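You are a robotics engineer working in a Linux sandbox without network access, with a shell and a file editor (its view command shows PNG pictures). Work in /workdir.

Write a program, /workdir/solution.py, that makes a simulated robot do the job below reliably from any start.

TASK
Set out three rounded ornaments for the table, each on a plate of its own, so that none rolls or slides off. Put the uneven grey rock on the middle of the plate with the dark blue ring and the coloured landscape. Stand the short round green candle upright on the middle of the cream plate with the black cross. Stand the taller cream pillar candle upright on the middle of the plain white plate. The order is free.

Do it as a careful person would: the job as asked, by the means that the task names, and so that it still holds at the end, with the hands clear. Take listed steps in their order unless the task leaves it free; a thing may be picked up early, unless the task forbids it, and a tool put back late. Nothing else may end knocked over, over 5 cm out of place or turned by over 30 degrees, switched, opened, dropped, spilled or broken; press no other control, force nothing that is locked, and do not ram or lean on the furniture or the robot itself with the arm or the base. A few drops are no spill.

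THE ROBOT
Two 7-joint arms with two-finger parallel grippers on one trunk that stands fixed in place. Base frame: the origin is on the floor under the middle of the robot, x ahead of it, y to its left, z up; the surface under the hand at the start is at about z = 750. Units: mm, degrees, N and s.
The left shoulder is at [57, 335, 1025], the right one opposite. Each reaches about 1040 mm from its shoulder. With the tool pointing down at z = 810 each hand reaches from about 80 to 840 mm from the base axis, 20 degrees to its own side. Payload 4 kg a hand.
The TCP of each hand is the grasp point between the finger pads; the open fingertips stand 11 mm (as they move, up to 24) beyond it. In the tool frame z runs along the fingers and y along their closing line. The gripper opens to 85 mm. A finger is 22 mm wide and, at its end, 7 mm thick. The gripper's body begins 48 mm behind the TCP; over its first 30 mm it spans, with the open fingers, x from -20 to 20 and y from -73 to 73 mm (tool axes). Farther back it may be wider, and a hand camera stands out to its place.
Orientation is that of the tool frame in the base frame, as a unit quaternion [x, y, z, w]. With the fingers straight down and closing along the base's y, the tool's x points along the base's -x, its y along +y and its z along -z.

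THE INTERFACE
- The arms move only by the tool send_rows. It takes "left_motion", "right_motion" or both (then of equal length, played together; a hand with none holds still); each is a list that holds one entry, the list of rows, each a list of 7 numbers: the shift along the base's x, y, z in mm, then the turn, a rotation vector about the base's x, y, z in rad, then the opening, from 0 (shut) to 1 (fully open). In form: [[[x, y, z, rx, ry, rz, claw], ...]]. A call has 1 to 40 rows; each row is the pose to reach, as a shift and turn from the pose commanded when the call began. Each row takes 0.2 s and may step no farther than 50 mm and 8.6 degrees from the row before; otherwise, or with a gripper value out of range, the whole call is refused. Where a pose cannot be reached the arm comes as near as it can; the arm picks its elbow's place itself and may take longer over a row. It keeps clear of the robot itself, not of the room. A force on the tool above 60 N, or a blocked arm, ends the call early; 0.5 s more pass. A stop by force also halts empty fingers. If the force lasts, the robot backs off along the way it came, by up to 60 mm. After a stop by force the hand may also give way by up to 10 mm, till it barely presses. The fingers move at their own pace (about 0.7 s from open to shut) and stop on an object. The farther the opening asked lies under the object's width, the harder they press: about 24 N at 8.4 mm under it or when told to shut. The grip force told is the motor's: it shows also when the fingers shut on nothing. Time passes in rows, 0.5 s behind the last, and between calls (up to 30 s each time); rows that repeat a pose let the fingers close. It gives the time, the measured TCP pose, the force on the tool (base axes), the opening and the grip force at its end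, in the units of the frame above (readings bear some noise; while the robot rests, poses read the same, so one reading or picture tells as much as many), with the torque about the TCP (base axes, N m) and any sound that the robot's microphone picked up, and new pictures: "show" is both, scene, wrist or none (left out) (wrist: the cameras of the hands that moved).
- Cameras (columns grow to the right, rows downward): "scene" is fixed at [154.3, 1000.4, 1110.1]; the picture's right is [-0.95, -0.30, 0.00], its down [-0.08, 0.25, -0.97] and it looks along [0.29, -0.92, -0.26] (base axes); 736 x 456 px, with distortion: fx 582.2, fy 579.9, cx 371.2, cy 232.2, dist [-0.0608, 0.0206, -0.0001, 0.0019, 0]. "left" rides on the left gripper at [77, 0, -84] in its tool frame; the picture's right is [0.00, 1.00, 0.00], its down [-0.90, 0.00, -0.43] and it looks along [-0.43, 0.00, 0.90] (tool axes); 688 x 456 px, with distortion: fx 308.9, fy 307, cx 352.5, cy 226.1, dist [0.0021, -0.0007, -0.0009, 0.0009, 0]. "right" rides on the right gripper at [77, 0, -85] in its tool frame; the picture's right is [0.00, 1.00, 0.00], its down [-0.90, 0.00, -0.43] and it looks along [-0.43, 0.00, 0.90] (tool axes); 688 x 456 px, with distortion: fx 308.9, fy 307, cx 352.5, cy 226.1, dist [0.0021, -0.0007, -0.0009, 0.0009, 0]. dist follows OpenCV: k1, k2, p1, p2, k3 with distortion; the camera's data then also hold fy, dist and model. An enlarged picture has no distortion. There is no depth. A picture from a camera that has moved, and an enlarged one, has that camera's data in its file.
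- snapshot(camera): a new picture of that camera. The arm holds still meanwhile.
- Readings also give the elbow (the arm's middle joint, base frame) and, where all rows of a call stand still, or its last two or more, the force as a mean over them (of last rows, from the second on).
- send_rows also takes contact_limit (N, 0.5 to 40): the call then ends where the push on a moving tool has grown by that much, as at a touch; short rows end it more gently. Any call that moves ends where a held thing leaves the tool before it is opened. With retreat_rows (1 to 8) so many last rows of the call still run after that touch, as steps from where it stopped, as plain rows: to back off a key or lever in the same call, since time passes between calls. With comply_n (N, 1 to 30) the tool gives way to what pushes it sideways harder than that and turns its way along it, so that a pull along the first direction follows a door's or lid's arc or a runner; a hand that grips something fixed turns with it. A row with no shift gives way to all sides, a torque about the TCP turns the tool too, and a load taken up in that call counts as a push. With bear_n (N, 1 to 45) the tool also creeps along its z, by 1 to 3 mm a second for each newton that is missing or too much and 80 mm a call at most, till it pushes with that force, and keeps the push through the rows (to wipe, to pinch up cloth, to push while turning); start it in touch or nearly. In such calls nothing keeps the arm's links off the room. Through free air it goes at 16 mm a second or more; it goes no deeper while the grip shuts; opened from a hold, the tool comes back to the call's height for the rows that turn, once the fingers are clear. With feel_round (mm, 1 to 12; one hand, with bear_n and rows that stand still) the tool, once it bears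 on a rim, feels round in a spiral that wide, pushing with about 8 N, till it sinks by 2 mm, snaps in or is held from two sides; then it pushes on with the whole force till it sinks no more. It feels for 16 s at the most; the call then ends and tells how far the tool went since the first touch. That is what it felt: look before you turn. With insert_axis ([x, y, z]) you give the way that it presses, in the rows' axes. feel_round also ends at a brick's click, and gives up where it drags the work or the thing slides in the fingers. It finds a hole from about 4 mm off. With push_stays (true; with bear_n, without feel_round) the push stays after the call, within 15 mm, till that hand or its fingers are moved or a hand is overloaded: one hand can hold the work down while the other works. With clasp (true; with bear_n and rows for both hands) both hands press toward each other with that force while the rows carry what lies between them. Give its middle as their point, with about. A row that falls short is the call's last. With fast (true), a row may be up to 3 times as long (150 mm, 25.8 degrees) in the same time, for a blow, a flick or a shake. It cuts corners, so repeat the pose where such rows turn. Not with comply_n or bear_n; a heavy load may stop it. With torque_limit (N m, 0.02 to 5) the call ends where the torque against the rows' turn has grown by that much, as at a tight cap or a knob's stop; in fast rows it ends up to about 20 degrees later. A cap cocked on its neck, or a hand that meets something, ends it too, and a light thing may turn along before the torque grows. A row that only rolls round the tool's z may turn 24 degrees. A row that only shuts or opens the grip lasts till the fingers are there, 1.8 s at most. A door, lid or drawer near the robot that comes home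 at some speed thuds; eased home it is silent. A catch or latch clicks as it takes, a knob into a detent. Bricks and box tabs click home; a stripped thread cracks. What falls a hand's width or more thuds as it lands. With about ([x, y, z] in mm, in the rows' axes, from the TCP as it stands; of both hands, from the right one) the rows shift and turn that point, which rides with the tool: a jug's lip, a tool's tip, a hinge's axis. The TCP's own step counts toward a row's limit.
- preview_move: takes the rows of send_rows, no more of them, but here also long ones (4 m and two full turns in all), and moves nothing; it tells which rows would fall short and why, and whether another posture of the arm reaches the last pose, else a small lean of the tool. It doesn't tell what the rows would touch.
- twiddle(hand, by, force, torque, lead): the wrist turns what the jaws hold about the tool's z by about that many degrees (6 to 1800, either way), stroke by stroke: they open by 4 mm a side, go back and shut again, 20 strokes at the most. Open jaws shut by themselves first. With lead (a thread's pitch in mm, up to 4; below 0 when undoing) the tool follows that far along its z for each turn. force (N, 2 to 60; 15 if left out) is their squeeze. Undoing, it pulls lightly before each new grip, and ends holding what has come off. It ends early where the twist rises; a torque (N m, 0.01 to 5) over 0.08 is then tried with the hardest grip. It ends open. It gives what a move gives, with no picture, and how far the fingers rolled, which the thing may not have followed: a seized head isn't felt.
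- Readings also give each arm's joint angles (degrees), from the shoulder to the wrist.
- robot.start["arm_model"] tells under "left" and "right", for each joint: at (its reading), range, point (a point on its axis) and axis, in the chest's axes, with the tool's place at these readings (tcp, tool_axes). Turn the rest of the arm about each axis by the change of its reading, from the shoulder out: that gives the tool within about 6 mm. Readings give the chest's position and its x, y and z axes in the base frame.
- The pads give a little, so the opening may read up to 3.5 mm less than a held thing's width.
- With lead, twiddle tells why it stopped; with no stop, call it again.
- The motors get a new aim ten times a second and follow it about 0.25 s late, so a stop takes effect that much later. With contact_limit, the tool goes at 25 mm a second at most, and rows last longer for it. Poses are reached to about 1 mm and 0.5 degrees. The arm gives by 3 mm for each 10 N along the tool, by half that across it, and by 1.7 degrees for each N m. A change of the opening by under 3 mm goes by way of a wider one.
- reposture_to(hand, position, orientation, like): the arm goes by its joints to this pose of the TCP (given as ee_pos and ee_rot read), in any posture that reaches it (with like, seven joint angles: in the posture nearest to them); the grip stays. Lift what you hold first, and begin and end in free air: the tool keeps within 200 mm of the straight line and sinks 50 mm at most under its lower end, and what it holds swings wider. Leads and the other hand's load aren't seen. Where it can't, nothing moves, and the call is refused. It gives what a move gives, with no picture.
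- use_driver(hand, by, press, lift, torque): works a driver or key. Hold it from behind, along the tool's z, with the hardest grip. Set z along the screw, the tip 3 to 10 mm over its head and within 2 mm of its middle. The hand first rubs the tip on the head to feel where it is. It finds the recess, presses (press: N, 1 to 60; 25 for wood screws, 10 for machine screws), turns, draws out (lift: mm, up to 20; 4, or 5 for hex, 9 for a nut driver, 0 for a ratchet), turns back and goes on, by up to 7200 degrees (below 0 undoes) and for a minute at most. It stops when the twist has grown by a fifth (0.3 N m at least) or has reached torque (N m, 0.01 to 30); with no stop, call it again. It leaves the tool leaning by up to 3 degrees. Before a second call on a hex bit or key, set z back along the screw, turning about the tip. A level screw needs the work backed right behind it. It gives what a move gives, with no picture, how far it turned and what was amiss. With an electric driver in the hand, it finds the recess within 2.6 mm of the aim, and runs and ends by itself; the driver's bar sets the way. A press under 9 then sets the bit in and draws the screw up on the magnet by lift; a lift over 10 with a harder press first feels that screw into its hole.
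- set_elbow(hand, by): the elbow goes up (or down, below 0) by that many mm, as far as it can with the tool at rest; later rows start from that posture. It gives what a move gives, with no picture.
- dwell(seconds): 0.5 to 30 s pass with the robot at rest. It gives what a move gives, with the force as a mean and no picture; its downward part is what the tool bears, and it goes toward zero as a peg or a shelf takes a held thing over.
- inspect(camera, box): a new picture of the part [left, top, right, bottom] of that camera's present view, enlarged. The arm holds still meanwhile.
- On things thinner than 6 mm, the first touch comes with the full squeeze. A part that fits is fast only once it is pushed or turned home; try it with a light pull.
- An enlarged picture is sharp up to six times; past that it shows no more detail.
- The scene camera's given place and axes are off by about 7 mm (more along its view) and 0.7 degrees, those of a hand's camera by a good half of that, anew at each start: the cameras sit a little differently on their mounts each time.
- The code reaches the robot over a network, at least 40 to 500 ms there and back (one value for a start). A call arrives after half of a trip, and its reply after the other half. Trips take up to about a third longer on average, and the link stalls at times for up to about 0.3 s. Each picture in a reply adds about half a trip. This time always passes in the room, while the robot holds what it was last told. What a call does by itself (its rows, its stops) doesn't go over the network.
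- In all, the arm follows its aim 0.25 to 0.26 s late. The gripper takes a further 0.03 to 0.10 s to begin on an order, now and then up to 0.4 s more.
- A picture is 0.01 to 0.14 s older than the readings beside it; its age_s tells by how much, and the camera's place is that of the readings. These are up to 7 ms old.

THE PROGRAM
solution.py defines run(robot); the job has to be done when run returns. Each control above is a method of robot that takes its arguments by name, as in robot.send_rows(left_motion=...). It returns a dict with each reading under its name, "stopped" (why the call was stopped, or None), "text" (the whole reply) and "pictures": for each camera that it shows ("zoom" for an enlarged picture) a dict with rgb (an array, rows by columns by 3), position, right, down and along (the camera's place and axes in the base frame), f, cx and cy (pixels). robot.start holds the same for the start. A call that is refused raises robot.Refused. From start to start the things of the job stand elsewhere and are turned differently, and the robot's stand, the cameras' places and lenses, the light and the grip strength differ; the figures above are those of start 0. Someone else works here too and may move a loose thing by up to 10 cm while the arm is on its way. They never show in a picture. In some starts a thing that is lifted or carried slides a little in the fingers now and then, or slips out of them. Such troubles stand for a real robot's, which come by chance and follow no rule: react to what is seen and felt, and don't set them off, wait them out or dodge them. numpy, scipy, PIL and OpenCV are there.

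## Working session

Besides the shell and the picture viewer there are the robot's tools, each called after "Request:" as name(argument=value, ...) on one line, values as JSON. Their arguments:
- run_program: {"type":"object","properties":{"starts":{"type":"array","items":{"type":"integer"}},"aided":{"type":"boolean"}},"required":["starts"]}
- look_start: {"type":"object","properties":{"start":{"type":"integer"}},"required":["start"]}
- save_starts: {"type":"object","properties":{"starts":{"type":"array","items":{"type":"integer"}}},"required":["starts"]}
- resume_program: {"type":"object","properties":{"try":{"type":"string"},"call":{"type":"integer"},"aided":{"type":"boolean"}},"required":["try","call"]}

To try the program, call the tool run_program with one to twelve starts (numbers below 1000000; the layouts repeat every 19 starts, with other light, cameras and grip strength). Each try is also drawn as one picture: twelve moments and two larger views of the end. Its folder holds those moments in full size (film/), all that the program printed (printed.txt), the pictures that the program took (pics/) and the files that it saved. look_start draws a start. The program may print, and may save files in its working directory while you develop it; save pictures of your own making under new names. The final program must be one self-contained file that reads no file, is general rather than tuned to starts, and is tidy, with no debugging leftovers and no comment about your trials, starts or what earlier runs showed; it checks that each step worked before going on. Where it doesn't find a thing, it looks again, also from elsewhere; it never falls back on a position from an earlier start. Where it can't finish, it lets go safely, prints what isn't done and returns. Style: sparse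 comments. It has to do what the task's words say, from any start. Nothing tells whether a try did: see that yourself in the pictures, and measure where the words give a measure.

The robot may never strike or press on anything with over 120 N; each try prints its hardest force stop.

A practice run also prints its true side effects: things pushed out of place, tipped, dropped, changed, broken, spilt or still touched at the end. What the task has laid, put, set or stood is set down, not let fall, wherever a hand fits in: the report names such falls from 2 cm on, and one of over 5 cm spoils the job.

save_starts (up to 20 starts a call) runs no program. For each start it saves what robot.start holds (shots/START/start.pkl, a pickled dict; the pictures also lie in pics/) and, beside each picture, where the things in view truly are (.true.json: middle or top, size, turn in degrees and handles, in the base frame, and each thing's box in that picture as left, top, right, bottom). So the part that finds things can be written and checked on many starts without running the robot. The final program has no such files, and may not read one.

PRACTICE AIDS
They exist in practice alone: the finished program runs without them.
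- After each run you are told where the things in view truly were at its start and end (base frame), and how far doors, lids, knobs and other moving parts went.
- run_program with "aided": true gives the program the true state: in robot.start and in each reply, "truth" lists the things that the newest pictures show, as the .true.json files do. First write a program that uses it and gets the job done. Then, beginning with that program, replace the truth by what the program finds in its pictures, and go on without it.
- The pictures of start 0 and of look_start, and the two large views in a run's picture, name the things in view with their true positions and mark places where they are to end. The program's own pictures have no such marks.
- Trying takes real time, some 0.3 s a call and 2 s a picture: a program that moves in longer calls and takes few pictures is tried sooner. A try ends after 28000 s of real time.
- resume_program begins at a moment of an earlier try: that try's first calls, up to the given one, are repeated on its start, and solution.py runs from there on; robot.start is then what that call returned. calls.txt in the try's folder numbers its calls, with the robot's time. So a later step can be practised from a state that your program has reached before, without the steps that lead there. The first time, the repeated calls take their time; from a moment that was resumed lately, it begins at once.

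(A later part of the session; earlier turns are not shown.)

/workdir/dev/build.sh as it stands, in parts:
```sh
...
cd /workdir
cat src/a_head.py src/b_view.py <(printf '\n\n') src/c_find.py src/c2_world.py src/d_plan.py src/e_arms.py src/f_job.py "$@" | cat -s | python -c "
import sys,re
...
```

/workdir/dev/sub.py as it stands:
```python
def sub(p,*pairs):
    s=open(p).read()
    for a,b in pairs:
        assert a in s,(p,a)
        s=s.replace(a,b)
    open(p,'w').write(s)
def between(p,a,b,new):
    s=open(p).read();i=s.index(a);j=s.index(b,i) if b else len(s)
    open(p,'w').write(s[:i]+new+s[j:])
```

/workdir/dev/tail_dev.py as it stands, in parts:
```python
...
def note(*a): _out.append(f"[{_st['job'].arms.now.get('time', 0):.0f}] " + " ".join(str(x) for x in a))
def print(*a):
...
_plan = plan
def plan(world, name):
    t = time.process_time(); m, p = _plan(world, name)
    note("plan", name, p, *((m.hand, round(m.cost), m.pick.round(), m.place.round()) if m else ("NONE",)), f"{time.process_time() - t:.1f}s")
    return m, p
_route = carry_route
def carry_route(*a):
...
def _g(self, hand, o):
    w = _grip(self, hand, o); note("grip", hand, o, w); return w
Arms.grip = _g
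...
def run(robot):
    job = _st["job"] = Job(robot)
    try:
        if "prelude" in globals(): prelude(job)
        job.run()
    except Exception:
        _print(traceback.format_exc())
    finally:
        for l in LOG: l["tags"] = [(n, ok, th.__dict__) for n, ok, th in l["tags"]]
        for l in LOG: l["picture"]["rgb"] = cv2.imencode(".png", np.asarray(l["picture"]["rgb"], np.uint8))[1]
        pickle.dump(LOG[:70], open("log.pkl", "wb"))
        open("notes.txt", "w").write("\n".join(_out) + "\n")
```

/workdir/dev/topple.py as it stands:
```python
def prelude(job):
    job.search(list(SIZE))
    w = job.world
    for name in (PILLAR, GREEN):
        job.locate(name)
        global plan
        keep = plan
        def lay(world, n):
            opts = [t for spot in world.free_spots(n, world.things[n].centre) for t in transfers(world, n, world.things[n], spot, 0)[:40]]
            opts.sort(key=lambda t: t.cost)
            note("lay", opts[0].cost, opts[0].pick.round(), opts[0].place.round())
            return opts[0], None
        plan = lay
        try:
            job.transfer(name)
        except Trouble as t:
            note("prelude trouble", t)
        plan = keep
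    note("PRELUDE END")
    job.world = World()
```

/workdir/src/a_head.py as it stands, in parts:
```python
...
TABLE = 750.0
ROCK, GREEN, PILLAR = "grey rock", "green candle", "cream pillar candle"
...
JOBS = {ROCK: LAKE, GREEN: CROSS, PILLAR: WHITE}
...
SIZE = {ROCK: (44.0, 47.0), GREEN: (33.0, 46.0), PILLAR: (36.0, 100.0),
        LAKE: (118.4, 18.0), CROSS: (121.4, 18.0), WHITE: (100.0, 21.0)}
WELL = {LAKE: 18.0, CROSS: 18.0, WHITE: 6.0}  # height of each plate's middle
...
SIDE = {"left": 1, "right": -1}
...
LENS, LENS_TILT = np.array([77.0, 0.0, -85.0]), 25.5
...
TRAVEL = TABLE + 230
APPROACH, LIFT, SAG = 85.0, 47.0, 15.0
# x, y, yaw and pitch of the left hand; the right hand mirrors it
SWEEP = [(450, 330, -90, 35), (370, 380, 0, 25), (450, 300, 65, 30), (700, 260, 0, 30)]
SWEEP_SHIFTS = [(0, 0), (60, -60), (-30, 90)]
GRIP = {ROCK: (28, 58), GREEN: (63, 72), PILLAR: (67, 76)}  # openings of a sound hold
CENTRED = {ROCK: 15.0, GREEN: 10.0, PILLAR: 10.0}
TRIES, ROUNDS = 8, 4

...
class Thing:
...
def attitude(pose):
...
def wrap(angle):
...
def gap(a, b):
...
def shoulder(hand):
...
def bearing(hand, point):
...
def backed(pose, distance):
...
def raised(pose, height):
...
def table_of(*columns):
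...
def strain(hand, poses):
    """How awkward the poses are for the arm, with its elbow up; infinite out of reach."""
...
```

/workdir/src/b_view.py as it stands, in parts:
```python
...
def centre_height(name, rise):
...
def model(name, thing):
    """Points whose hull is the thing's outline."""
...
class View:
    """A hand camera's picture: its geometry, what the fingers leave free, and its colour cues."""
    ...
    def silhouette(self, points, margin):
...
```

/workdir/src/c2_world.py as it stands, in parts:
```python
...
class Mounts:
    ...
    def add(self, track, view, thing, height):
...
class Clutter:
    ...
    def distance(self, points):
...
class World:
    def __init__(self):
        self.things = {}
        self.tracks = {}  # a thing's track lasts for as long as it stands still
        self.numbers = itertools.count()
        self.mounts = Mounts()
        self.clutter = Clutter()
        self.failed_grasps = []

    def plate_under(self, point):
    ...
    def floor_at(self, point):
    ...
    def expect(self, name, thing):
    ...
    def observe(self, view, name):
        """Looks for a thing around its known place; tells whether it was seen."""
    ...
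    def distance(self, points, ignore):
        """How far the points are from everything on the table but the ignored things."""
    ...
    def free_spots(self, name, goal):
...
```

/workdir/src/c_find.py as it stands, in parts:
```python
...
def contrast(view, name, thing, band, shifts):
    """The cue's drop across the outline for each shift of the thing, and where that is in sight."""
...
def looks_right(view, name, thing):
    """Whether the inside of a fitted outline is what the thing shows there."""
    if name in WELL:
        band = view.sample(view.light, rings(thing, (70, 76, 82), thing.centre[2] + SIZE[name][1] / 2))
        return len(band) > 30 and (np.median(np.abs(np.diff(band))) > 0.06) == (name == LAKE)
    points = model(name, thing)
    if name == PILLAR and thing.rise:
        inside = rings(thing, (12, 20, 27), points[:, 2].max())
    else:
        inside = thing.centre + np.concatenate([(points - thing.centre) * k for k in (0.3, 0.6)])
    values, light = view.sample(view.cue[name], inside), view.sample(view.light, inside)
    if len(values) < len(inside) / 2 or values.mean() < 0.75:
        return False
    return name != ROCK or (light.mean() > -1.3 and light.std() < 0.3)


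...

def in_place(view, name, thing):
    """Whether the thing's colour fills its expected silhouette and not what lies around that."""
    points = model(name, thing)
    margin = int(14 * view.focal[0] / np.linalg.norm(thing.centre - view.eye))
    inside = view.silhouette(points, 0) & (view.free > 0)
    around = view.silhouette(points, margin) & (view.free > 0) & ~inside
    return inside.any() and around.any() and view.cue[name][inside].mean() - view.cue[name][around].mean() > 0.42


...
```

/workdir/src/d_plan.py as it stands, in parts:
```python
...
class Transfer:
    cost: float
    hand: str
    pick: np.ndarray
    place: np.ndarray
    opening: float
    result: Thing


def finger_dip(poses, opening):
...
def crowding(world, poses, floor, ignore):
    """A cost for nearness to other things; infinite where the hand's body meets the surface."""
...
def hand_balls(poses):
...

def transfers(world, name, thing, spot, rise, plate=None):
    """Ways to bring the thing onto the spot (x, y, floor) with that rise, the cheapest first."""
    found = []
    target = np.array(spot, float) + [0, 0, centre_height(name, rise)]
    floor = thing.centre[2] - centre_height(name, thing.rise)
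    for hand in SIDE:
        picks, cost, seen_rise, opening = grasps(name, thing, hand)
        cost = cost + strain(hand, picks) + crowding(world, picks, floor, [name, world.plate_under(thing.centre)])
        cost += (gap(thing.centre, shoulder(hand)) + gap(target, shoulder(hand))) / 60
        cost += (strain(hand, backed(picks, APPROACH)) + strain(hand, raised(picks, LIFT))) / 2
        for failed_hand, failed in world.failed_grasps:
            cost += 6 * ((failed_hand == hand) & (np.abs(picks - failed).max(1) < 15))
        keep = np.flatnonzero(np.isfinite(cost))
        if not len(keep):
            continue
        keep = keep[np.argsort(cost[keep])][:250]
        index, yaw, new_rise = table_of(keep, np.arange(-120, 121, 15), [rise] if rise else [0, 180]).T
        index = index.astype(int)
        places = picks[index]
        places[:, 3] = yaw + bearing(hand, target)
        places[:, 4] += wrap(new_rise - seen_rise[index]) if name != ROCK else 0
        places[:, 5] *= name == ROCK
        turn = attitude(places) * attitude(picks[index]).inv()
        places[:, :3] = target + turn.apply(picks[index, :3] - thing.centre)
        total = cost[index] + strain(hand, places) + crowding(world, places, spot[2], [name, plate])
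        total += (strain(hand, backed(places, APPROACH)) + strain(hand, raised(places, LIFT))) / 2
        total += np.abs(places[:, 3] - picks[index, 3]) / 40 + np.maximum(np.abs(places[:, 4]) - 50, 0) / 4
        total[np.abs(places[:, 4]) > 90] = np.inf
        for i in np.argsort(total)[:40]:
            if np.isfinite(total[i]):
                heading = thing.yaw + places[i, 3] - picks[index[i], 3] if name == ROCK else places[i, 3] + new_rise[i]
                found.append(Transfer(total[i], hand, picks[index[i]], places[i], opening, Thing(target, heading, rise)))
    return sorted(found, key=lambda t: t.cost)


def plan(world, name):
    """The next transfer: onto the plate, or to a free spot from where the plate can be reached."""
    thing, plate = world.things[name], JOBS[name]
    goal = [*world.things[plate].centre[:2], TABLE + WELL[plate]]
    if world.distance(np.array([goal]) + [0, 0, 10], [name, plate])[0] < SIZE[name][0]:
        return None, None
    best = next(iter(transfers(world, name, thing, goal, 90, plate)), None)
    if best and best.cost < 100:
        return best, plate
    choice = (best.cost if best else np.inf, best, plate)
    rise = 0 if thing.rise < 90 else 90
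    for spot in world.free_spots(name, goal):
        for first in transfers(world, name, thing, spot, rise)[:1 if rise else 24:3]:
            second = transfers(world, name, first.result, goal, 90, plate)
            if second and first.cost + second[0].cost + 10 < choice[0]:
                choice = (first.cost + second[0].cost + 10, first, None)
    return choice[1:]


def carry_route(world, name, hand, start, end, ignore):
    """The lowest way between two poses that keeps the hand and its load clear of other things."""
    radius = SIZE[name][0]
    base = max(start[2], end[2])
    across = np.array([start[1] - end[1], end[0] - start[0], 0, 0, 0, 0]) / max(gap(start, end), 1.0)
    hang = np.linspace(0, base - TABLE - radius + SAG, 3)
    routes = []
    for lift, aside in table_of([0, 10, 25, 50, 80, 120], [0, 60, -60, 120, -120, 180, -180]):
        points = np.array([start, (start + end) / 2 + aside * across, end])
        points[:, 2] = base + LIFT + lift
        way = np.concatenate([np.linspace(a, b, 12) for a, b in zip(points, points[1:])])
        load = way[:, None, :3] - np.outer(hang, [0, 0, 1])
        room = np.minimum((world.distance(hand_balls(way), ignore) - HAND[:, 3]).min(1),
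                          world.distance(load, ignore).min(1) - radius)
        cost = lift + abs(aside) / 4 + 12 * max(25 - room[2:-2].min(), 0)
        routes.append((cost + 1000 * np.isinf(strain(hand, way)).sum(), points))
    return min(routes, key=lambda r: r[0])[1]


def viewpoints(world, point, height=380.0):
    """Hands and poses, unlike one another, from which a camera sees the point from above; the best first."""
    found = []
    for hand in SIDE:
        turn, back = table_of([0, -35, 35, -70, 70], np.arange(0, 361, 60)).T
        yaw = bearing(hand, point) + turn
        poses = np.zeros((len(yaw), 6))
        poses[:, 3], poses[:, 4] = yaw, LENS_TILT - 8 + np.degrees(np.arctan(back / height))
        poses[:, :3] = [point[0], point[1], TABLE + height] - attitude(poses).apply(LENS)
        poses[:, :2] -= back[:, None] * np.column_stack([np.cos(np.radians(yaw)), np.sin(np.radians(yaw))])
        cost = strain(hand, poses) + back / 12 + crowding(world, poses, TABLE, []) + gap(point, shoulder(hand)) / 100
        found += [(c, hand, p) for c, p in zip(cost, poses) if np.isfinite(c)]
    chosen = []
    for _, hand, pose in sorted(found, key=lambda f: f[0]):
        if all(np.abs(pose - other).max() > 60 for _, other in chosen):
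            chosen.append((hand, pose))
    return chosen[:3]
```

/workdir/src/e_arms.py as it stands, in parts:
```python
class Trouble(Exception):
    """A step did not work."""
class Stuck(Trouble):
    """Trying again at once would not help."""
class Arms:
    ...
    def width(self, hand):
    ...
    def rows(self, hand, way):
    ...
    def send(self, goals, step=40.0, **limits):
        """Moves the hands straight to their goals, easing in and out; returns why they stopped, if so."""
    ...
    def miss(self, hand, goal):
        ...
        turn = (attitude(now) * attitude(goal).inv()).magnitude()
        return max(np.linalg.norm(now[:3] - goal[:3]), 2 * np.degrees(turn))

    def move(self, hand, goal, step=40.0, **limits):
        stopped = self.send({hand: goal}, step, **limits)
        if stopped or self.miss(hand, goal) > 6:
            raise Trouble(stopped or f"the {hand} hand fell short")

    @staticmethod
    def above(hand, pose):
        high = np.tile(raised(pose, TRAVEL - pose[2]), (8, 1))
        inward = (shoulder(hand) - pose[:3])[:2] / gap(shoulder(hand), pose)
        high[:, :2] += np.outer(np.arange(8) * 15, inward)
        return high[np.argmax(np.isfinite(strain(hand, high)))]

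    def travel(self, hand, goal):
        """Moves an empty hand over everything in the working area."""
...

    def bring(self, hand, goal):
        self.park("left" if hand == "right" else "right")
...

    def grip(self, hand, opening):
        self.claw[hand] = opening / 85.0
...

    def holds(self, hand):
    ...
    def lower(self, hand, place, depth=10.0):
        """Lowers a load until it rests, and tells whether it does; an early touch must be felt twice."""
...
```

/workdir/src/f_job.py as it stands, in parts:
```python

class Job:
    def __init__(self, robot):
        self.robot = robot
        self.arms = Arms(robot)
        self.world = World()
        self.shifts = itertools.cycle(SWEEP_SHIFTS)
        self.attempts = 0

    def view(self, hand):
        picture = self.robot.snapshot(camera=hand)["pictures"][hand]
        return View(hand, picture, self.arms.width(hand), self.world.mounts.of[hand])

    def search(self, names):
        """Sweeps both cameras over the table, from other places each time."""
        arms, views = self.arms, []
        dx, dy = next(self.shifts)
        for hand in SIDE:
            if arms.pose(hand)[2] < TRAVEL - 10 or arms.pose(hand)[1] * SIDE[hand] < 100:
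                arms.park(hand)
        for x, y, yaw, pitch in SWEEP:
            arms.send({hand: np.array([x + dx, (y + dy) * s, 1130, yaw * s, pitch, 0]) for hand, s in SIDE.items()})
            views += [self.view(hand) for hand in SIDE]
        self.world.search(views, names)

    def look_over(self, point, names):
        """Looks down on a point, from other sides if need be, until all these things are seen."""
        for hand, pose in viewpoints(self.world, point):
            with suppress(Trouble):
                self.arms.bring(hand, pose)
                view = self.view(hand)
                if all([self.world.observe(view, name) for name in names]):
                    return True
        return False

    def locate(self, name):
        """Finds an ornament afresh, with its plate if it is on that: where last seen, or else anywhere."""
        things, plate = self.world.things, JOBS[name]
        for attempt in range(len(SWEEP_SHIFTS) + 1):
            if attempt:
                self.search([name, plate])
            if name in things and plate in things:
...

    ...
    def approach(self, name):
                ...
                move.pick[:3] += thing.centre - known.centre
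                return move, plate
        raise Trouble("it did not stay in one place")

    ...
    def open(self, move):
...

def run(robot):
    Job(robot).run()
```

View /workdir/view/s.jpg

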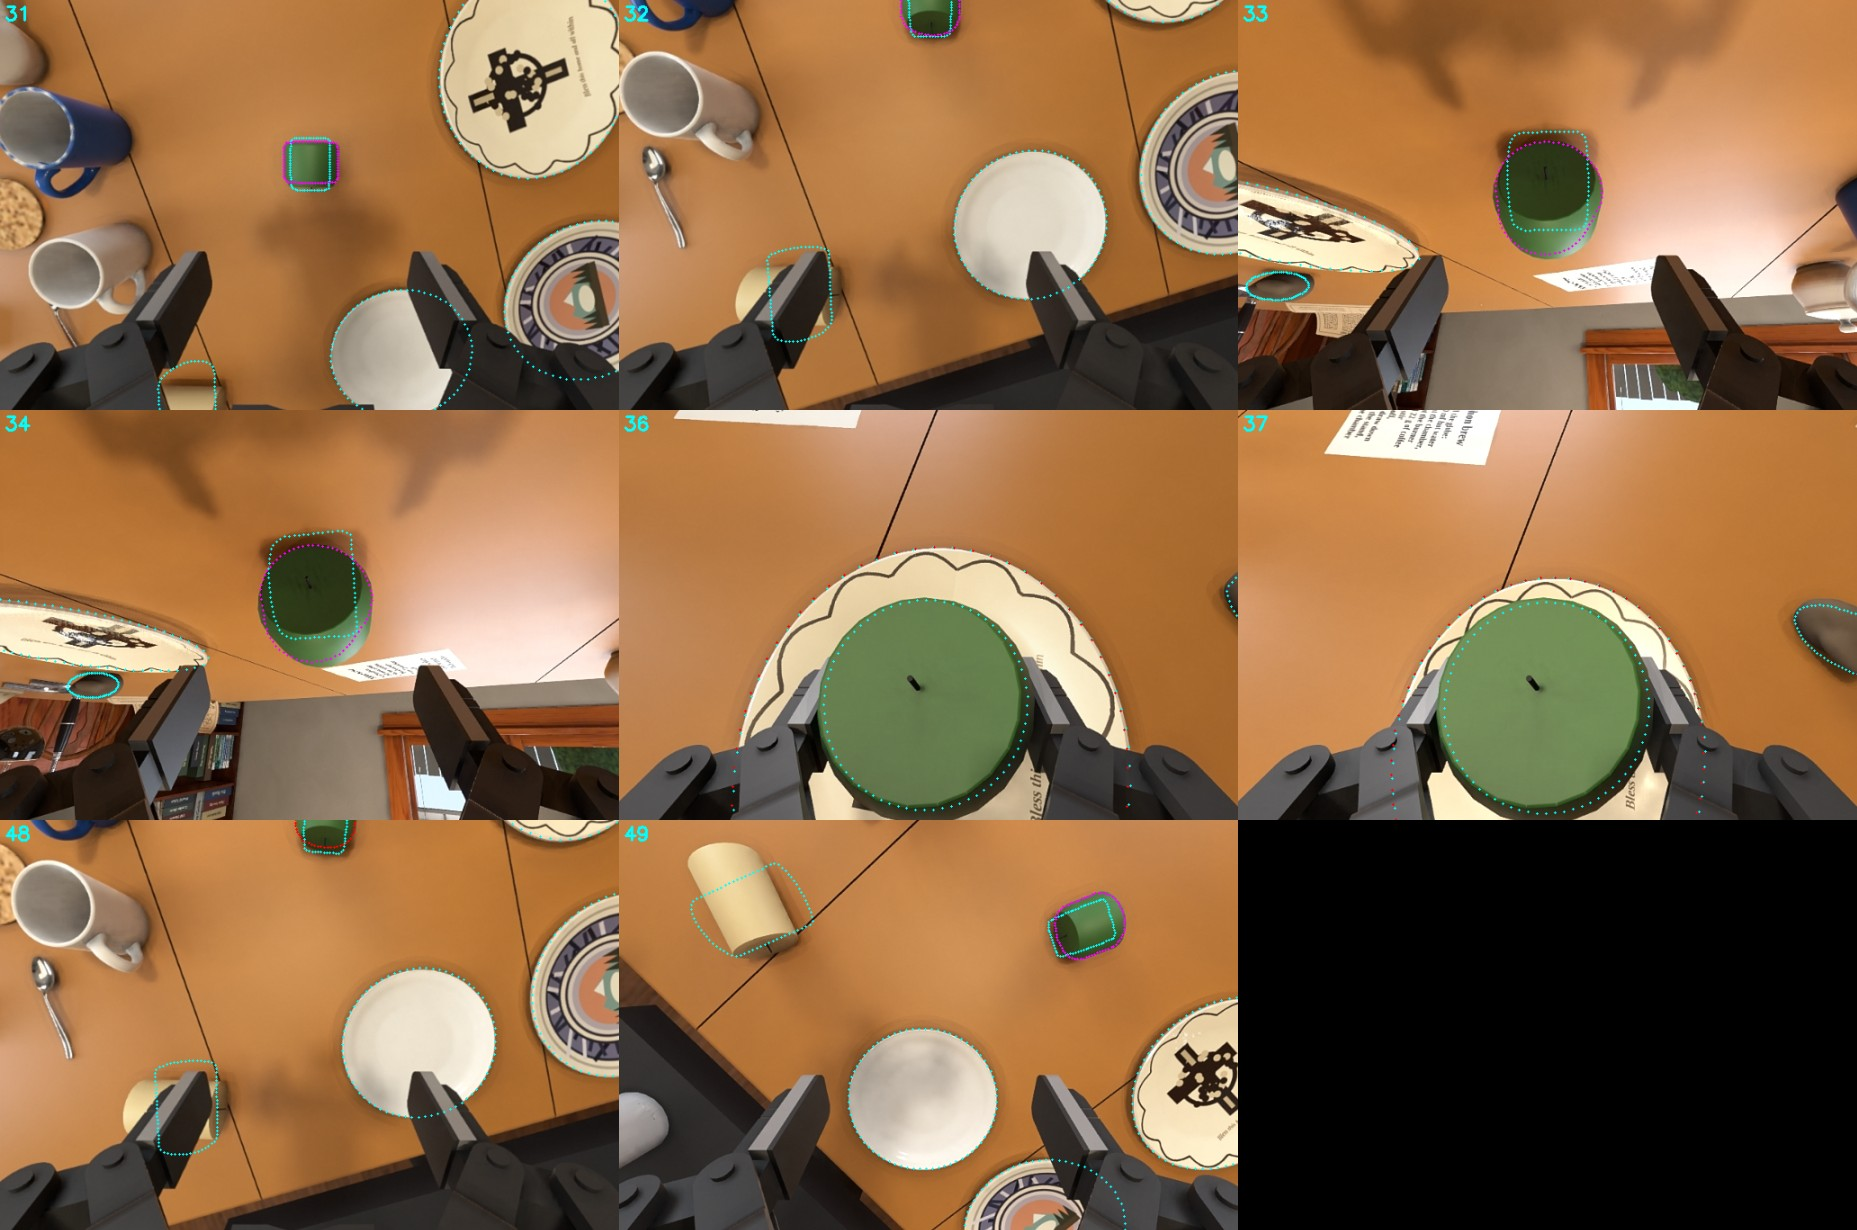

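```bash
cd /workdir; for r in runs/008_start*; do echo $r; grep -B1 -A1 "lower" $r/notes.txt | grep -v "^--" | sed -E 's/\[[0-9]+\] //; s/yaw [-0-9]+ rise 90//; s/true yaw.*//' | cut -c1-100; done | head -70; cat dev/rep.py
```

```text
runs/008_start0
see 11 landscape plate [ 351.5 -298.1  759. ]  m 1.00 s 0.50 ERR 1.5 
lower True [ 0.1  0.2  2.1  0.   0.1 -0. ] 38.4
see 12 landscape plate [ 351.6 -298.   759. ]  m 1.00 s 0.42 ERR 1.4 
see 17 cross plate [800.8 -92.7 759. ]  m 1.00 s 0.51 ERR 1.2 
lower True [-0.   0.5 -0.2  0.   0.1 -0.1] 67.5
see 18 cross plate [801.2 -92.6 759. ]  m 1.00 s 0.47 ERR 0.9 
see 23 white plate [431.3 299.3 760.5]  m 1.00 s 0.65 ERR 1.5 
lower True [ 0.1  0.7  0.2 -0.2  0.2  0. ] 72.1
see 24 white plate [431.5 299.3 760.5]  m 1.00 s 0.62 ERR 1.4 
runs/008_start19
see 11 landscape plate [ 353.1 -298.3  759. ]  m 1.00 s 0.42 ERR 0.3 
lower True [-0.8  0.3  0.4  0.5 -0.2 -0.3] 39.0
see 12 landscape plate MISSED {'name': 'painted lake plate', 'centre': [353.0, -298.0, 759.0], 'size
see 17 cross plate [802.1 -92.5 759. ]  m 1.00 s 0.54 ERR 0.5 
lower True [ 0.  -0.2  0.6  0.1 -0.2  0.1] 67.4
see 18 cross plate [801.7 -92.5 759. ]  m 1.00 s 0.38 ERR 0.6 
see 23 white plate [430.9 298.6 760.5]  m 1.00 s 0.65 ERR 1.2 
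lower True [ 0.2 -0.3  0.9 -0.2 -0.1 -0. ] 71.8
see 24 white plate [431.1 298.6 760.5]  m 1.00 s 0.62 ERR 1.0 
runs/008_start27
see 11 landscape plate [ 468.5 -344.5  759. ]  m 1.00 s 0.53 ERR 1.6 
lower True [-0.2 -0.2  0.6 -0.   0.  -0.3] 39.6
see 12 landscape plate MISSED {'name': 'painted lake plate', 'centre': [468.0, -346.0, 759.0], 'size
see 20 cross plate [789.2 -81.8 759. ]  m 1.00 s 0.43 ERR 0.8 
lower True [ 0.4  0.2  4.1 -0.2 -0.2  0.1] 67.1
see 21 cross plate [789.2 -82.3 759. ]  m 1.00 s 0.44 ERR 0.8 
see 26 white plate [423.5  83.7 760.5]  m 1.00 s 0.64 ERR 0.9 
lower True [ 0.5 -0.9  2.   0.2 -0.  -0. ] 71.0
see 27 white plate [423.2  84.  760.5]  m 1.00 s 0.61 ERR 1.0 
runs/008_start28
see 11 landscape plate [ 419.7 -348.9  759. ]  m 1.00 s 0.47 ERR 1.3 
lower True [-0.9  0.6  0.6  0.1  0.  -0.2] 38.7
see 12 landscape plate [ 420.1 -348.8  759. ]  m 1.00 s 0.36 ERR 0.9 
see 17 cross plate [854.8  56.2 759. ]  m 1.00 s 0.43 ERR 0.3 
lower True [ 0.8  1.  11.5 -0.3 -0.   0. ] 67.3
see 18 cross plate [854.4  56.6 759. ]  m 1.00 s 0.44 ERR 0.8 
see 23 white plate [375.6  39.5 760.5]  m 1.00 s 0.67 ERR 0.6 
lower True [-0.9 -1.5  8.7 -0.3 -0.1 -0. ] 71.2
see 24 white plate [375.6  39.5 760.5]  m 1.00 s 0.64 ERR 0.6 
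runs/008_start30
see 11 landscape plate [ 376.  -277.6  759. ]  m 1.00 s 0.49 ERR 1.1 
lower True [-0.3 -0.4  1.8 -0.  -0.2  0.1] 38.8
see 12 landscape plate [ 376.3 -277.5  759. ]  m 1.00 s 0.50 ERR 0.9 
see 17 cross plate [ 770.3 -125.2  759. ]  m 1.00 s 0.46 ERR 0.7 
lower True [ 0.7 -0.4  1.4  0.4  0.1  0.2] 68.1
see 18 cross plate [ 770.  -125.1  759. ]  m 1.00 s 0.47 ERR 1.0 
see 23 white plate [403.2  39.6 760.5]  m 1.00 s 0.67 ERR 1.0 
lower True [-1.3 -0.3  2.2 -0.3 -0.2 -0.2] 71.6
see 24 white plate [402.9  39.5 760.5]  m 1.00 s 0.64 ERR 1.2 
runs/008_start33
see 11 landscape plate [ 322.9 -376.   759. ]  m 1.00 s 0.44 ERR 1.0 
lower True [-1.   0.7  0.3  0.  -0.1 -0.1] 39.3
see 12 landscape plate [ 322.9 -376.1  759. ]  m 1.00 s 0.33 ERR 0.9 
route [639.   9. 842. -30.  10.   0.] aside 0 lift 47
lower True [ 0.9 -0.5 -0.2  0.   0.3  0.2] 67.7
grip left 85 85.0
route [639.   9. 842. -38.  10.  -0.] aside 0 lift 47
lower True [ 0.3  0.1  0.   0.1  0.  -0. ] 67.5
grip left 85 85.1
route [638.   9. 842. -15.  10.  -0.] aside 0 lift 47
lower True [-0.4 -0.3  0.3 -0.  -0.1 -0. ] 68.1
grip left 85 84.8
see 59 cross plate [755.2  67.8 759. ]  m 1.00 s 0.53 ERR 0.2 
lower True [ 0.   0.9  0.5  0.2  0.  -0.1] 68.2
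see 60 cross plate [754.8  67.9 759. ]  m 1.00 s 0.53 ERR 0.2 
see 65 white plate [303.3  35.4 760.5]  m 1.00 s 0.67 ERR 0.8 
lower True [ 0.2 -0.2  1.   0.1  0.2 -0.1] 71.5
see 66 white plate [303.4  35.1 760.5]  m 1.00 s 0.62 ERR 0.6 
import sys,re,glob,numpy as np
E={}
for d in sorted(glob.glob(f'runs/{sys.argv[1]}_*')):
    L=open(d+'/notes.txt').read().splitlines();o=[]
    for l in L:
        m=re.match(r'\[\d+\] (see \d+|search) (\w+).* rise (-?\d+) m ([\d.]+) s ([\d.]+)(?: ERR ([\d.]+))?',l)
        if m:
            e=float(m[6] or 0);E.setdefault(m[2],[]).append((e,float(m[4])))
            if e>(8 if m[2]=='grey' else 4.5) or m[3]!='90' or float(m[4])<.72: o.append(l[:130])
        elif re.search('MISSED|STOP|NONE|lower False',l) or ('PRINT' in l and 'stands on' not in l): o.append(l[:130])
        elif ' route ' in l and not re.search('aside 0 lift (47|57)',l): o.append(re.sub(r'\[ *\d+\..*\]','',l))
        elif ' plan ' in l and (int(re.search(r'(?:left|right) (\d+)',l)[1])>60 or 'None' in l): o.append(l[:150])
    print(d[5:],L[-1].split()[0],'plans',sum(' plan ' in l for l in L),'grips',sum(bool(re.search('grip \w+ 0',l)) for l in L))
    for l in o[:int(sys.argv[2]) if len(sys.argv)>2 else 8]: print('   ',l)
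print({k:np.percentile(np.array(v)[:,0],[50,90]).round(1).tolist() for k,v in E.items()})
```

```bash
cd /workdir; cp -r src dev/src_v1; python - <<'EOF'
import sys; sys.path.insert(0,'dev')
from sub import sub, between
sub('src/a_head.py',
 ('APPROACH, LIFT, SAG = 85.0, 47.0, 15.0\n', 'APPROACH, LIFT, SAG = 85.0, 47.0, 15.0\nREST, REST_JOINTS = np.array([450.0, 490.0, 1050.0, 0, 0, 0]), [-23, 18, 0, 85, 0, 75, 23]\n'),
 ('TRIES, ROUNDS = 8, 4', 'TRIES, ROUNDS = 7, 3'))
sub('src/c_find.py',
 ('return len(band) > 30 and (np.median', 'return len(band) < 30 or (np.median'))
sub('src/c2_world.py', ('self.failed_grasps = []', 'self.failures = []  # transfers that did not work'))
sub('src/d_plan.py',
 ('    result: Thing\n', '    result: Thing\n    plate: str\n'),
 ('''        for failed_hand, failed in world.failed_grasps:
            cost += 6 * ((failed_hand == hand) & (np.abs(picks - failed).max(1) < 15))
''', '''        failures = [f for f in world.failures if f.hand == hand]
        cost += sum(aversion(picks, f.pick) for f in failures)
'''),
 ('''        total[np.abs(places[:, 4]) > 90] = np.inf
''', '''        total += sum(aversion(places, f.place) for f in failures)
        total[np.abs(places[:, 4]) > 90] = np.inf
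'''),
 ('''                found.append(Transfer(total[i], hand, picks[index[i]], places[i], opening, Thing(target, heading, rise)))
''', '''                result = Thing(target, heading, rise)
                found.append(Transfer(total[i], hand, picks[index[i]], places[i], opening, result, plate))
'''),
 ('def transfers(', '''def aversion(poses, failed):
    return 6 * np.exp(-np.square((poses - failed) / 25).sum(1))


def transfers('''))
between('src/d_plan.py', 'def plan(', 'def carry_route(', '''def plan(world, name):
    """The next transfer: onto the plate, or to a free spot from where the plate can be reached."""
    thing, plate = world.things[name], JOBS[name]
    goal = [*world.things[plate].centre[:2], TABLE + WELL[plate]]
    if world.distance(np.array([goal]) + [0, 0, 10], [name, plate])[0] < SIZE[name][0]:
        return None
    options = [(move.cost, move) for move in transfers(world, name, thing, goal, 90, plate)[:1]]
    if not options or options[0][0] > 100:
        rise = 90 if thing.rise == 90 else 0
        for spot in world.free_spots(name, goal):
            for first in transfers(world, name, thing, spot, rise)[:1 if rise else 24:3]:
                options += [(first.cost + second.cost + 10, first)
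                            for second in transfers(world, name, first.result, goal, 90, plate)[:1]]
    return min(options, key=lambda o: o[0])[1] if options else None


''')
sub('src/d_plan.py',
 ('def carry_route(world, name, hand, start, end, ignore):', 'def carry_route(world, name, hand, start, end):'),
 ('hand_balls(way), ignore)', 'hand_balls(way), [name])'), ('world.distance(load, ignore)', 'world.distance(load, [name])'))
between('src/d_plan.py', 'def viewpoints(', None, '''def viewpoints(world, name, height=380.0):
    """Three unlike hands and poses to look down on a thing from; on a lying candle, from beyond an end."""
    thing, found = world.things[name], []
    for hand in SIDE:
        turn, back = table_of([0, -35, 35, -70, 70], np.arange(0, 361, 60)).T
        yaw = bearing(hand, thing.centre) + turn
        poses = np.zeros((len(yaw), 6))
        poses[:, 3], poses[:, 4] = yaw, LENS_TILT - 8 + np.degrees(np.arctan(back / height))
        poses[:, :3] = [*thing.centre[:2], TABLE + height] - attitude(poses).apply(LENS)
        poses[:, :2] -= back[:, None] * np.column_stack([np.cos(np.radians(yaw)), np.sin(np.radians(yaw))])
        cost = strain(hand, poses) + crowding(world, poses, TABLE, [])
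        cost += back / 12 + gap(thing.centre, shoulder(hand)) / 100
        if not thing.rise:
            cost += 100 * (back * np.abs(np.cos(np.radians(yaw - thing.yaw))) < 150)
        found += [(c, hand, p) for c, p in zip(cost, poses) if np.isfinite(c)]
    chosen = []
    for _, hand, pose in sorted(found, key=lambda f: f[0]):
        if all(np.abs(pose - other).max() > 60 for _, other in chosen):
            chosen.append((hand, pose))
    return chosen[:3]
''')
between('src/e_arms.py', '    @staticmethod\n    def above', '    def grip(', '''    def way_to(self, hand, goal):
        """Poses that take an empty hand to the goal, over everything in the working area."""
        now, way = self.pose(hand), []
        if gap(now, goal) > 40 or np.abs(now - goal)[3:].max() > 20:
            for end in (now, goal):
                if end[2] < TRAVEL - 10:
                    high = np.tile(raised(end, TRAVEL - end[2]), (8, 1))
                    high[:, :2] += np.outer(np.arange(8) * 15, (shoulder(hand) - end[:3])[:2] / gap(shoulder(hand), end))
                    way.append(high[np.argmax(np.isfinite(strain(hand, high)))])
        return way + [goal]

    def reaches(self, hand, poses):
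        """Whether the arm, from its present posture, would get through these poses."""
        legs = [np.linspace(a, b, 5, endpoint=False) for a, b in zip([self.pose(hand), *poses], poses)]
        try:
            preview = self.robot.preview_move(**{hand + "_motion": self.rows(hand, np.vstack([*legs, poses[-1]]))})
        except self.robot.Refused:
            return False
        return f"{hand} hand would fall short" not in preview

    def park(self, hand):
        """Takes the hand aside, and unwinds the arm if its joints have turned against one another."""
        rest = REST * [1, SIDE[hand], 1, 1, 1, 1]
        if self.miss(hand, rest) > 15 and any(self.send({hand: pose}) for pose in self.way_to(hand, rest)):
            raise Trouble(self.now["stopped"])
        if np.abs(np.subtract(self.now[hand + "_joint angles"], REST_JOINTS)).max() > 60:
            with suppress(self.robot.Refused):
                self.now = self.robot.reposture_to(hand=hand, position=rest[:3].tolist(), like=REST_JOINTS,
                                                   orientation=attitude(rest).as_quat().tolist())

    def bring(self, hand, goal, onward=()):
        """Brings an empty hand to the goal, if the arm can go on from there; tells whether it did."""
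        self.park("left" if hand == "right" else "right")
        if not self.reaches(hand, [*self.way_to(hand, goal), *onward]):
            self.park(hand)
            if not self.reaches(hand, [*self.way_to(hand, goal), *onward]):
                return False
        for pose in self.way_to(hand, goal):
            self.move(hand, pose)
        return True

''')
open('src/f_job.py','w').write('''

class Job:
    def __init__(self, robot):
        self.robot = robot
        self.arms = Arms(robot)
        self.world = World()
        self.shifts = itertools.cycle(SWEEP_SHIFTS)
        self.set_down = set()  # ornaments that were put on their plates, as opposed to having fallen there
        self.attempts = 0

    def view(self, hand):
        picture = self.robot.snapshot(camera=hand)["pictures"][hand]
        return View(hand, picture, self.arms.width(hand), self.world.mounts.of[hand])

    def search(self, names):
        """Sweeps both cameras over the table, from other places each time."""
        arms, views = self.arms, []
        dx, dy = next(self.shifts)
        for x, y, yaw, pitch in SWEEP:
            arms.send({hand: np.array([x + dx, (y + dy) * s, 1130, yaw * s, pitch, 0]) for hand, s in SIDE.items()})
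            views += [self.view(hand) for hand in SIDE]
        self.world.search(views, names)

    def look_over(self, *names):
        """Looks down on the last of these things, from other sides if need be, until all are seen."""
        for hand, pose in viewpoints(self.world, names[-1]):
            if self.arms.bring(hand, pose):
                view = self.view(hand)
                if all([self.world.observe(view, name) for name in names]):
                    return True
        return False

    def locate(self, name):
        """Finds an ornament afresh, with its plate if it is on that: where last seen, or else anywhere."""
        things, plate = self.world.things, JOBS[name]
        for attempt in range(len(SWEEP_SHIFTS) + 1):
            if attempt:
                self.arms.park_both()
                self.search([name, plate])
            if name in things and plate in things:
                on_plate = self.world.plate_under(things[name].centre) == plate
                if self.look_over(*[plate] * on_plate, name) and (things[name].rise or self.look_over(name)):
                    return
        raise Stuck("it was not found" if plate in things else "its plate was not found")

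    def approach(self, name):
        """Brings an open hand over the thing, anew whenever that is seen to have moved."""
        arms, world = self.arms, self.world
        for _ in range(8):
            known, move = world.things[name], plan(world, name)
            if move is None:
                raise Stuck("there is no way to bring it onto its plate")
            arms.claw[move.hand] = move.opening / 85
            onward = [move.pick, *carry_route(world, name, move.hand, move.pick, move.place), move.place]
            if not arms.bring(move.hand, backed(move.pick, APPROACH), onward):
                world.failures.append(move)
                continue
            if not known.rise:  # the view along a lying candle is too flat to measure it
                return move
            if not world.observe(self.view(move.hand), name):
                world.failures.append(move)
                raise Trouble("it was not seen under the hand")
            thing = world.things[name]
            turned = abs(wrap(2 * (thing.yaw - known.yaw))) / 2 if name == ROCK else 0
            if gap(thing.centre, known.centre) < 7 and thing.rise == known.rise and turned < 12:
                move.pick[:3] += thing.centre - known.centre
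                return move
        raise Trouble("the hand did not get over it")

    def take(self, name, move):
        arms, hand = self.arms, move.hand
        arms.move(hand, backed(move.pick, APPROACH - 25), 15)
        arms.move(hand, move.pick, 5, contact_limit=5)
        if not in_place(self.view(hand), name, self.world.things[name]):
            raise Trouble("it was not between the fingers")
        low, high = GRIP[name]
        if not low < arms.grip(hand, 0) < high:
            arms.grip(hand, 85)
            raise Trouble("the fingers did not close on it squarely")

    def bear(self, name, move, goal, step=20.0):
        """Moves the loaded hand, keeping track of where its load would come down."""
        try:
            self.arms.move(move.hand, goal, step)
        finally:
            below = self.arms.pose(move.hand)[:2]
            centre = np.append(below, self.world.floor_at(below) + centre_height(name, move.result.rise))
            self.world.expect(name, replace(move.result, centre=centre))
        if not self.arms.holds(move.hand):
            raise Trouble("it slipped out of the fingers")

    def carry(self, name, move, start, end):
        for pose in carry_route(self.world, name, move.hand, start, end):
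            self.bear(name, move, pose)

    def aim(self, name, move):
        """The pose that centres the load on its plate as seen now; None if the plate has left its place."""
        world, view = self.world, self.view(move.hand)
        load = model(name, move.result) + (self.arms.pose(move.hand) - move.place)[:3]
        view.free[view.silhouette(np.concatenate([load, load - [0, 0, 20]]), 15)] = 0
        if not world.observe(view, move.plate) and in_sight(view, move.plate, world.things[move.plate]):
            return None
        return move.place + np.pad((world.things[move.plate].centre - move.result.centre)[:2], (0, 4))

    def put(self, name, move):
        """Lowers the load onto its spot, following a plate that is seen to have moved."""
        place = move.place
        for _ in range(6):
            self.bear(name, move, raised(place, LIFT), 15)
            seen = self.aim(name, move) if move.plate else place
            if seen is None:
                del self.world.things[move.plate]
                raise Trouble("its plate was not under the hand")
            shift, place = gap(seen, place), seen
            if shift > 7:
                continue
            self.bear(name, move, raised(place, LIFT - 3), 15)
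            if self.arms.lower(move.hand, place):
                seen = self.aim(name, move) if move.plate else place
                if seen is not None and gap(seen, place) < 6:
                    return
            elif not self.arms.holds(move.hand):
                raise Trouble("it slipped out of the fingers")
        raise Trouble("it did not come to rest in its place")

    def put_back(self, name, move):
        """Sets a load down where it came from, or failing that right below."""
        arms, hand = self.arms, move.hand
        with suppress(Trouble):
            here = arms.pose(hand)
            if gap(here, move.pick) > 20:
                self.carry(name, move, raised(here, move.place[2] - here[2]), move.pick)
        if arms.holds(hand):
            here = arms.pose(hand)
            arms.lower(hand, raised(here, move.pick[2] - here[2]), 25)

    def transfer(self, name):
        arms, move = self.arms, self.approach(name)
        self.attempts += 1
        self.set_down.discard(name)
        try:
            self.take(name, move)
            self.carry(name, move, move.pick, move.place)
            self.put(name, move)
            self.set_down.add(name)
        except Trouble:
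            self.world.failures.append(move)
            if arms.holds(move.hand):
                self.put_back(name, move)
            raise
        finally:
            arms.grip(move.hand, 85)
            arms.send({move.hand: backed(arms.pose(move.hand), APPROACH)}, 15)

    def settle(self, name):
        """Works on one ornament until it is seen on its plate's middle; returns what is amiss, if anything."""
        things, plate = self.world.things, JOBS[name]
        for tries_left in range(TRIES, -1, -1):
            try:
                self.locate(name)
                centred = things[name].rise == 90 and gap(things[name].centre, things[plate].centre) < CENTRED[name]
                if centred and name in self.set_down:
                    return None
                if tries_left:
                    self.transfer(name)
            except Stuck as reason:
                return str(reason)
            except Trouble as trouble:
                print(f"The {name}: {trouble}.")
        return "it could not be set down on the middle of its plate"

    def run(self):
        """Goes over the ornaments until a whole round finds nothing left to move."""
        amiss = dict.fromkeys(JOBS, "it was not checked")
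        try:
            self.search(list(SIZE))
            for _ in range(ROUNDS):
                before = self.attempts
                for name in JOBS:
                    amiss[name] = self.settle(name)
                if self.attempts == before:
                    break
            self.arms.park_both()
        except Trouble as trouble:
            print(f"Stopped: {trouble}.")
        for name, reason in amiss.items():
            print(f"Not done, the {name}: {reason}." if reason else f"The {name} stands on the {JOBS[name]}.")


def run(robot):
    Job(robot).run()
''')
sub('src/e_arms.py', ('    def bring(', '''    def park_both(self):
        for hand in sorted(SIDE, key=lambda h: self.pose(h)[1] * SIDE[h]):
            self.park(hand)

    def bring('''))
sub('src/c_find.py', ('def in_place(', '''def in_sight(view, name, thing):
    """Whether enough of the thing's outline would show for it to be found."""
    return contrast(view, name, thing, 3.5, np.zeros((1, 3)))[1].mean() > 0.33


def in_place('''))
sub('dev/tail_dev.py',
 ('''m, p = _plan(world, name)
    note("plan", name, p,''','''m = _plan(world, name)
    note("plan", name, m and m.plate,'''), ('    return m, p\n','    return m\n'),
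 ('def run(robot):','''_reach = Arms.reaches
def _r(self, hand, poses):
    ok = _reach(self, hand, poses)
    if not ok:
        legs = [np.linspace(a, b, 5, endpoint=False) for a, b in zip([self.pose(hand), *poses], poses)]
        try: txt = self.robot.preview_move(**{hand + "_motion": self.rows(hand, np.vstack([*legs, poses[-1]]))})["text"]
        except self.robot.Refused as e: txt = "refused " + str(e)
        note("UNREACH", hand, len(poses), txt[:220], self.now[hand + "_joint angles"], np.array(poses).round().tolist())
    return ok
Arms.reaches = _r
_park = Arms.park
def _pk(self, hand):
    t = self.now.get("time"); j = self.now[hand + "_joint angles"]; _park(self, hand)
    if self.now.get("time") != t: note("park", hand, j, "->", self.now[hand + "_joint angles"], f"{self.now['time'] - t:.1f}s")
Arms.park = _pk
def run(robot):'''),
 ('note("grip", hand, o, w)', 'note("grip", hand, o, w, self.now[hand + "_joint angles"])'))
sub('dev/topple.py', ('return opts[0], None','return opts[0]'), ('    job.world = World()', '    job.world = World(); job.set_down.clear(); job.arms.park_both()'))
sub('dev/rep.py', ("'MISSED|STOP|NONE|lower False'", "'MISSED|STOP|NONE|lower False|UNREACH'"))
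EOF
sed -i 's/pickle.dump(LOG\[:70\]/pickle.dump(LOG[:80]/' dev/tail_dev.py
dev/build.sh dev/tail_dev.py dev/topple.py
```

```text
1086 solution.py
```

Request:
run_program(starts=[20,33], aided=true)

```text
start 20: the program ran to its end; ended at 432 s after 233 calls; force stops 0; side effects: none; picture: runs/012_start20/film.png
truly, at the start (base frame, mm): grey rock middle [833.0, -402.0, 773.0], turned -121.0 degrees; painted lake plate middle [396.0, -190.0, 759.0], turned 3.0 degrees; green candle middle [729.0, 200.0, 776.0], turned 106.0 degrees; painted cross plate middle [717.0, -175.0, 759.0], turned 4.0 degrees; cream pillar candle middle [300.0, 498.0, 804.0], turned -168.0 degrees; side plate middle [402.0, 82.0, 760.0], turned -89.0 degrees; smoked plastic grounds cup middle [359.0, -671.0, 778.0], turned 172.0 degrees; mug middle [650.0, 400.0, 797.0], turned -160.0 degrees; black coffee scoop middle [470.0, -680.0, 756.0], turned 142.0 degrees; black chamber stand middle [538.0, -614.0, 786.0], turned -180.0 degrees; paper towel middle [521.0, -583.0, 753.0], its own corners [[638.0, -554.0, 752.0], [442.0, -505.0, 760.0], [411.0, -615.0, 751.0], [614.0, -665.0, 751.0]], 93% lying open; bamboo stirring paddle middle [577.0, -596.0, 772.0], turned 142.0 degrees; mug middle [800.0, 380.0, 797.0], turned 150.0 degrees; teaspoon middle [590.0, 530.0, 757.0], turned -10.0 degrees
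truly, at the end (base frame, mm): grey rock middle [396.0, -190.0, 791.0], turned -81.0 degrees; painted lake plate middle [396.0, -190.0, 759.0], turned 2.0 degrees; green candle middle [718.0, -175.0, 794.0], turned -174.0 degrees; painted cross plate middle [717.0, -175.0, 759.0], turned 4.0 degrees; cream pillar candle middle [401.0, 84.0, 810.0], turned -96.0 degrees; side plate middle [402.0, 82.0, 760.0], turned -89.0 degrees; bamboo stirring paddle middle [577.0, -596.0, 772.0], turned 142.0 degrees; black chamber stand middle [538.0, -614.0, 786.0], turned -180.0 degrees; paper towel middle [521.0, -583.0, 753.0], its own corners [[638.0, -554.0, 752.0], [442.0, -505.0, 760.0], [411.0, -615.0, 751.0], [614.0, -665.0, 751.0]], 93% lying open; black coffee scoop middle [470.0, -680.0, 756.0], turned 142.0 degrees; teaspoon middle [590.0, 530.0, 757.0], turned -10.0 degrees; smoked plastic grounds cup middle [359.0, -671.0, 778.0], turned 172.0 degrees; mug middle [650.0, 400.0, 797.0], turned -160.0 degrees; gas knob middle [699.0, -478.0, 789.0], turned to 0.0 degrees (shut 0.0, open 120.0); butane burner middle [693.0, -515.0, 792.0], turned 171.0 degrees; sponge middle [630.0, 700.0, 766.0]
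truly, parts that move: igniter button slides from 0 (shut) to 4 (open) mm: -0 at the start, -0 to -0 on the way, -0 at the end; gas knob turns from 0 (shut) to 120 (open) degrees: 0 at the start, 0 to 0 on the way, 0 at the end

start 33: the program ran to its end; ended at 387 s after 198 calls; force stops 0; side effects: none; picture: runs/012_start33/film.png
truly, at the start (base frame, mm): grey rock middle [698.0, -207.0, 773.0], turned -9.0 degrees; painted lake plate middle [323.0, -377.0, 759.0], turned 48.0 degrees; green candle middle [523.0, -49.0, 776.0], turned -61.0 degrees; painted cross plate middle [755.0, 68.0, 759.0], turned -91.0 degrees; cream pillar candle middle [344.0, 253.0, 804.0], turned 99.0 degrees; side plate middle [304.0, 35.0, 760.0], turned 114.0 degrees; mug middle [600.0, 350.0, 797.0], turned -160.0 degrees; mug middle [750.0, 330.0, 797.0], turned 150.0 degrees; gas knob middle [649.0, -528.0, 789.0], turned to 0.0 degrees (shut 0.0, open 120.0); teaspoon middle [540.0, 480.0, 757.0], turned -10.0 degrees; butane burner middle [643.0, -565.0, 792.0], turned 171.0 degrees; igniter button middle [638.0, -597.0, 795.0], slid to -0.0 (shut 0.0, open 4.0); bamboo stirring paddle middle [527.0, -646.0, 772.0], turned 142.0 degrees
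truly, at the end (base frame, mm): grey rock middle [325.0, -378.0, 791.0], turned 6.0 degrees; painted lake plate middle [323.0, -377.0, 759.0], turned 48.0 degrees; green candle middle [756.0, 68.0, 794.0], turned 63.0 degrees; painted cross plate middle [755.0, 68.0, 759.0], turned -91.0 degrees; cream pillar candle middle [303.0, 35.0, 810.0], turned 128.0 degrees; side plate middle [304.0, 35.0, 760.0], turned 114.0 degrees; teaspoon middle [540.0, 480.0, 757.0], turned -10.0 degrees; bamboo stirring paddle middle [527.0, -646.0, 772.0], turned 142.0 degrees; gas knob middle [649.0, -528.0, 789.0], turned to 0.0 degrees (shut 0.0, open 120.0); paper towel middle [471.0, -633.0, 753.0], its own corners [[588.0, -604.0, 752.0], [392.0, -555.0, 760.0], [361.0, -665.0, 751.0], [564.0, -715.0, 751.0]], 93% lying open; black chamber stand middle [488.0, -664.0, 786.0], turned -180.0 degrees; igniter button middle [638.0, -597.0, 795.0], slid to -0.0 (shut 0.0, open 4.0); mug middle [600.0, 350.0, 797.0], turned -160.0 degrees; butane burner middle [643.0, -565.0, 792.0], turned 171.0 degrees; sponge middle [580.0, 650.0, 766.0]; black coffee scoop middle [420.0, -730.0, 756.0], turned 142.0 degrees
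truly, parts that move: gas knob turns from 0 (shut) to 120 (open) degrees: 0 at the start, 0 to 0 on the way, 0 at the end; igniter button slides from 0 (shut) to 4 (open) mm: -0 at the start, -0 to -0 on the way, -0 at the end
```

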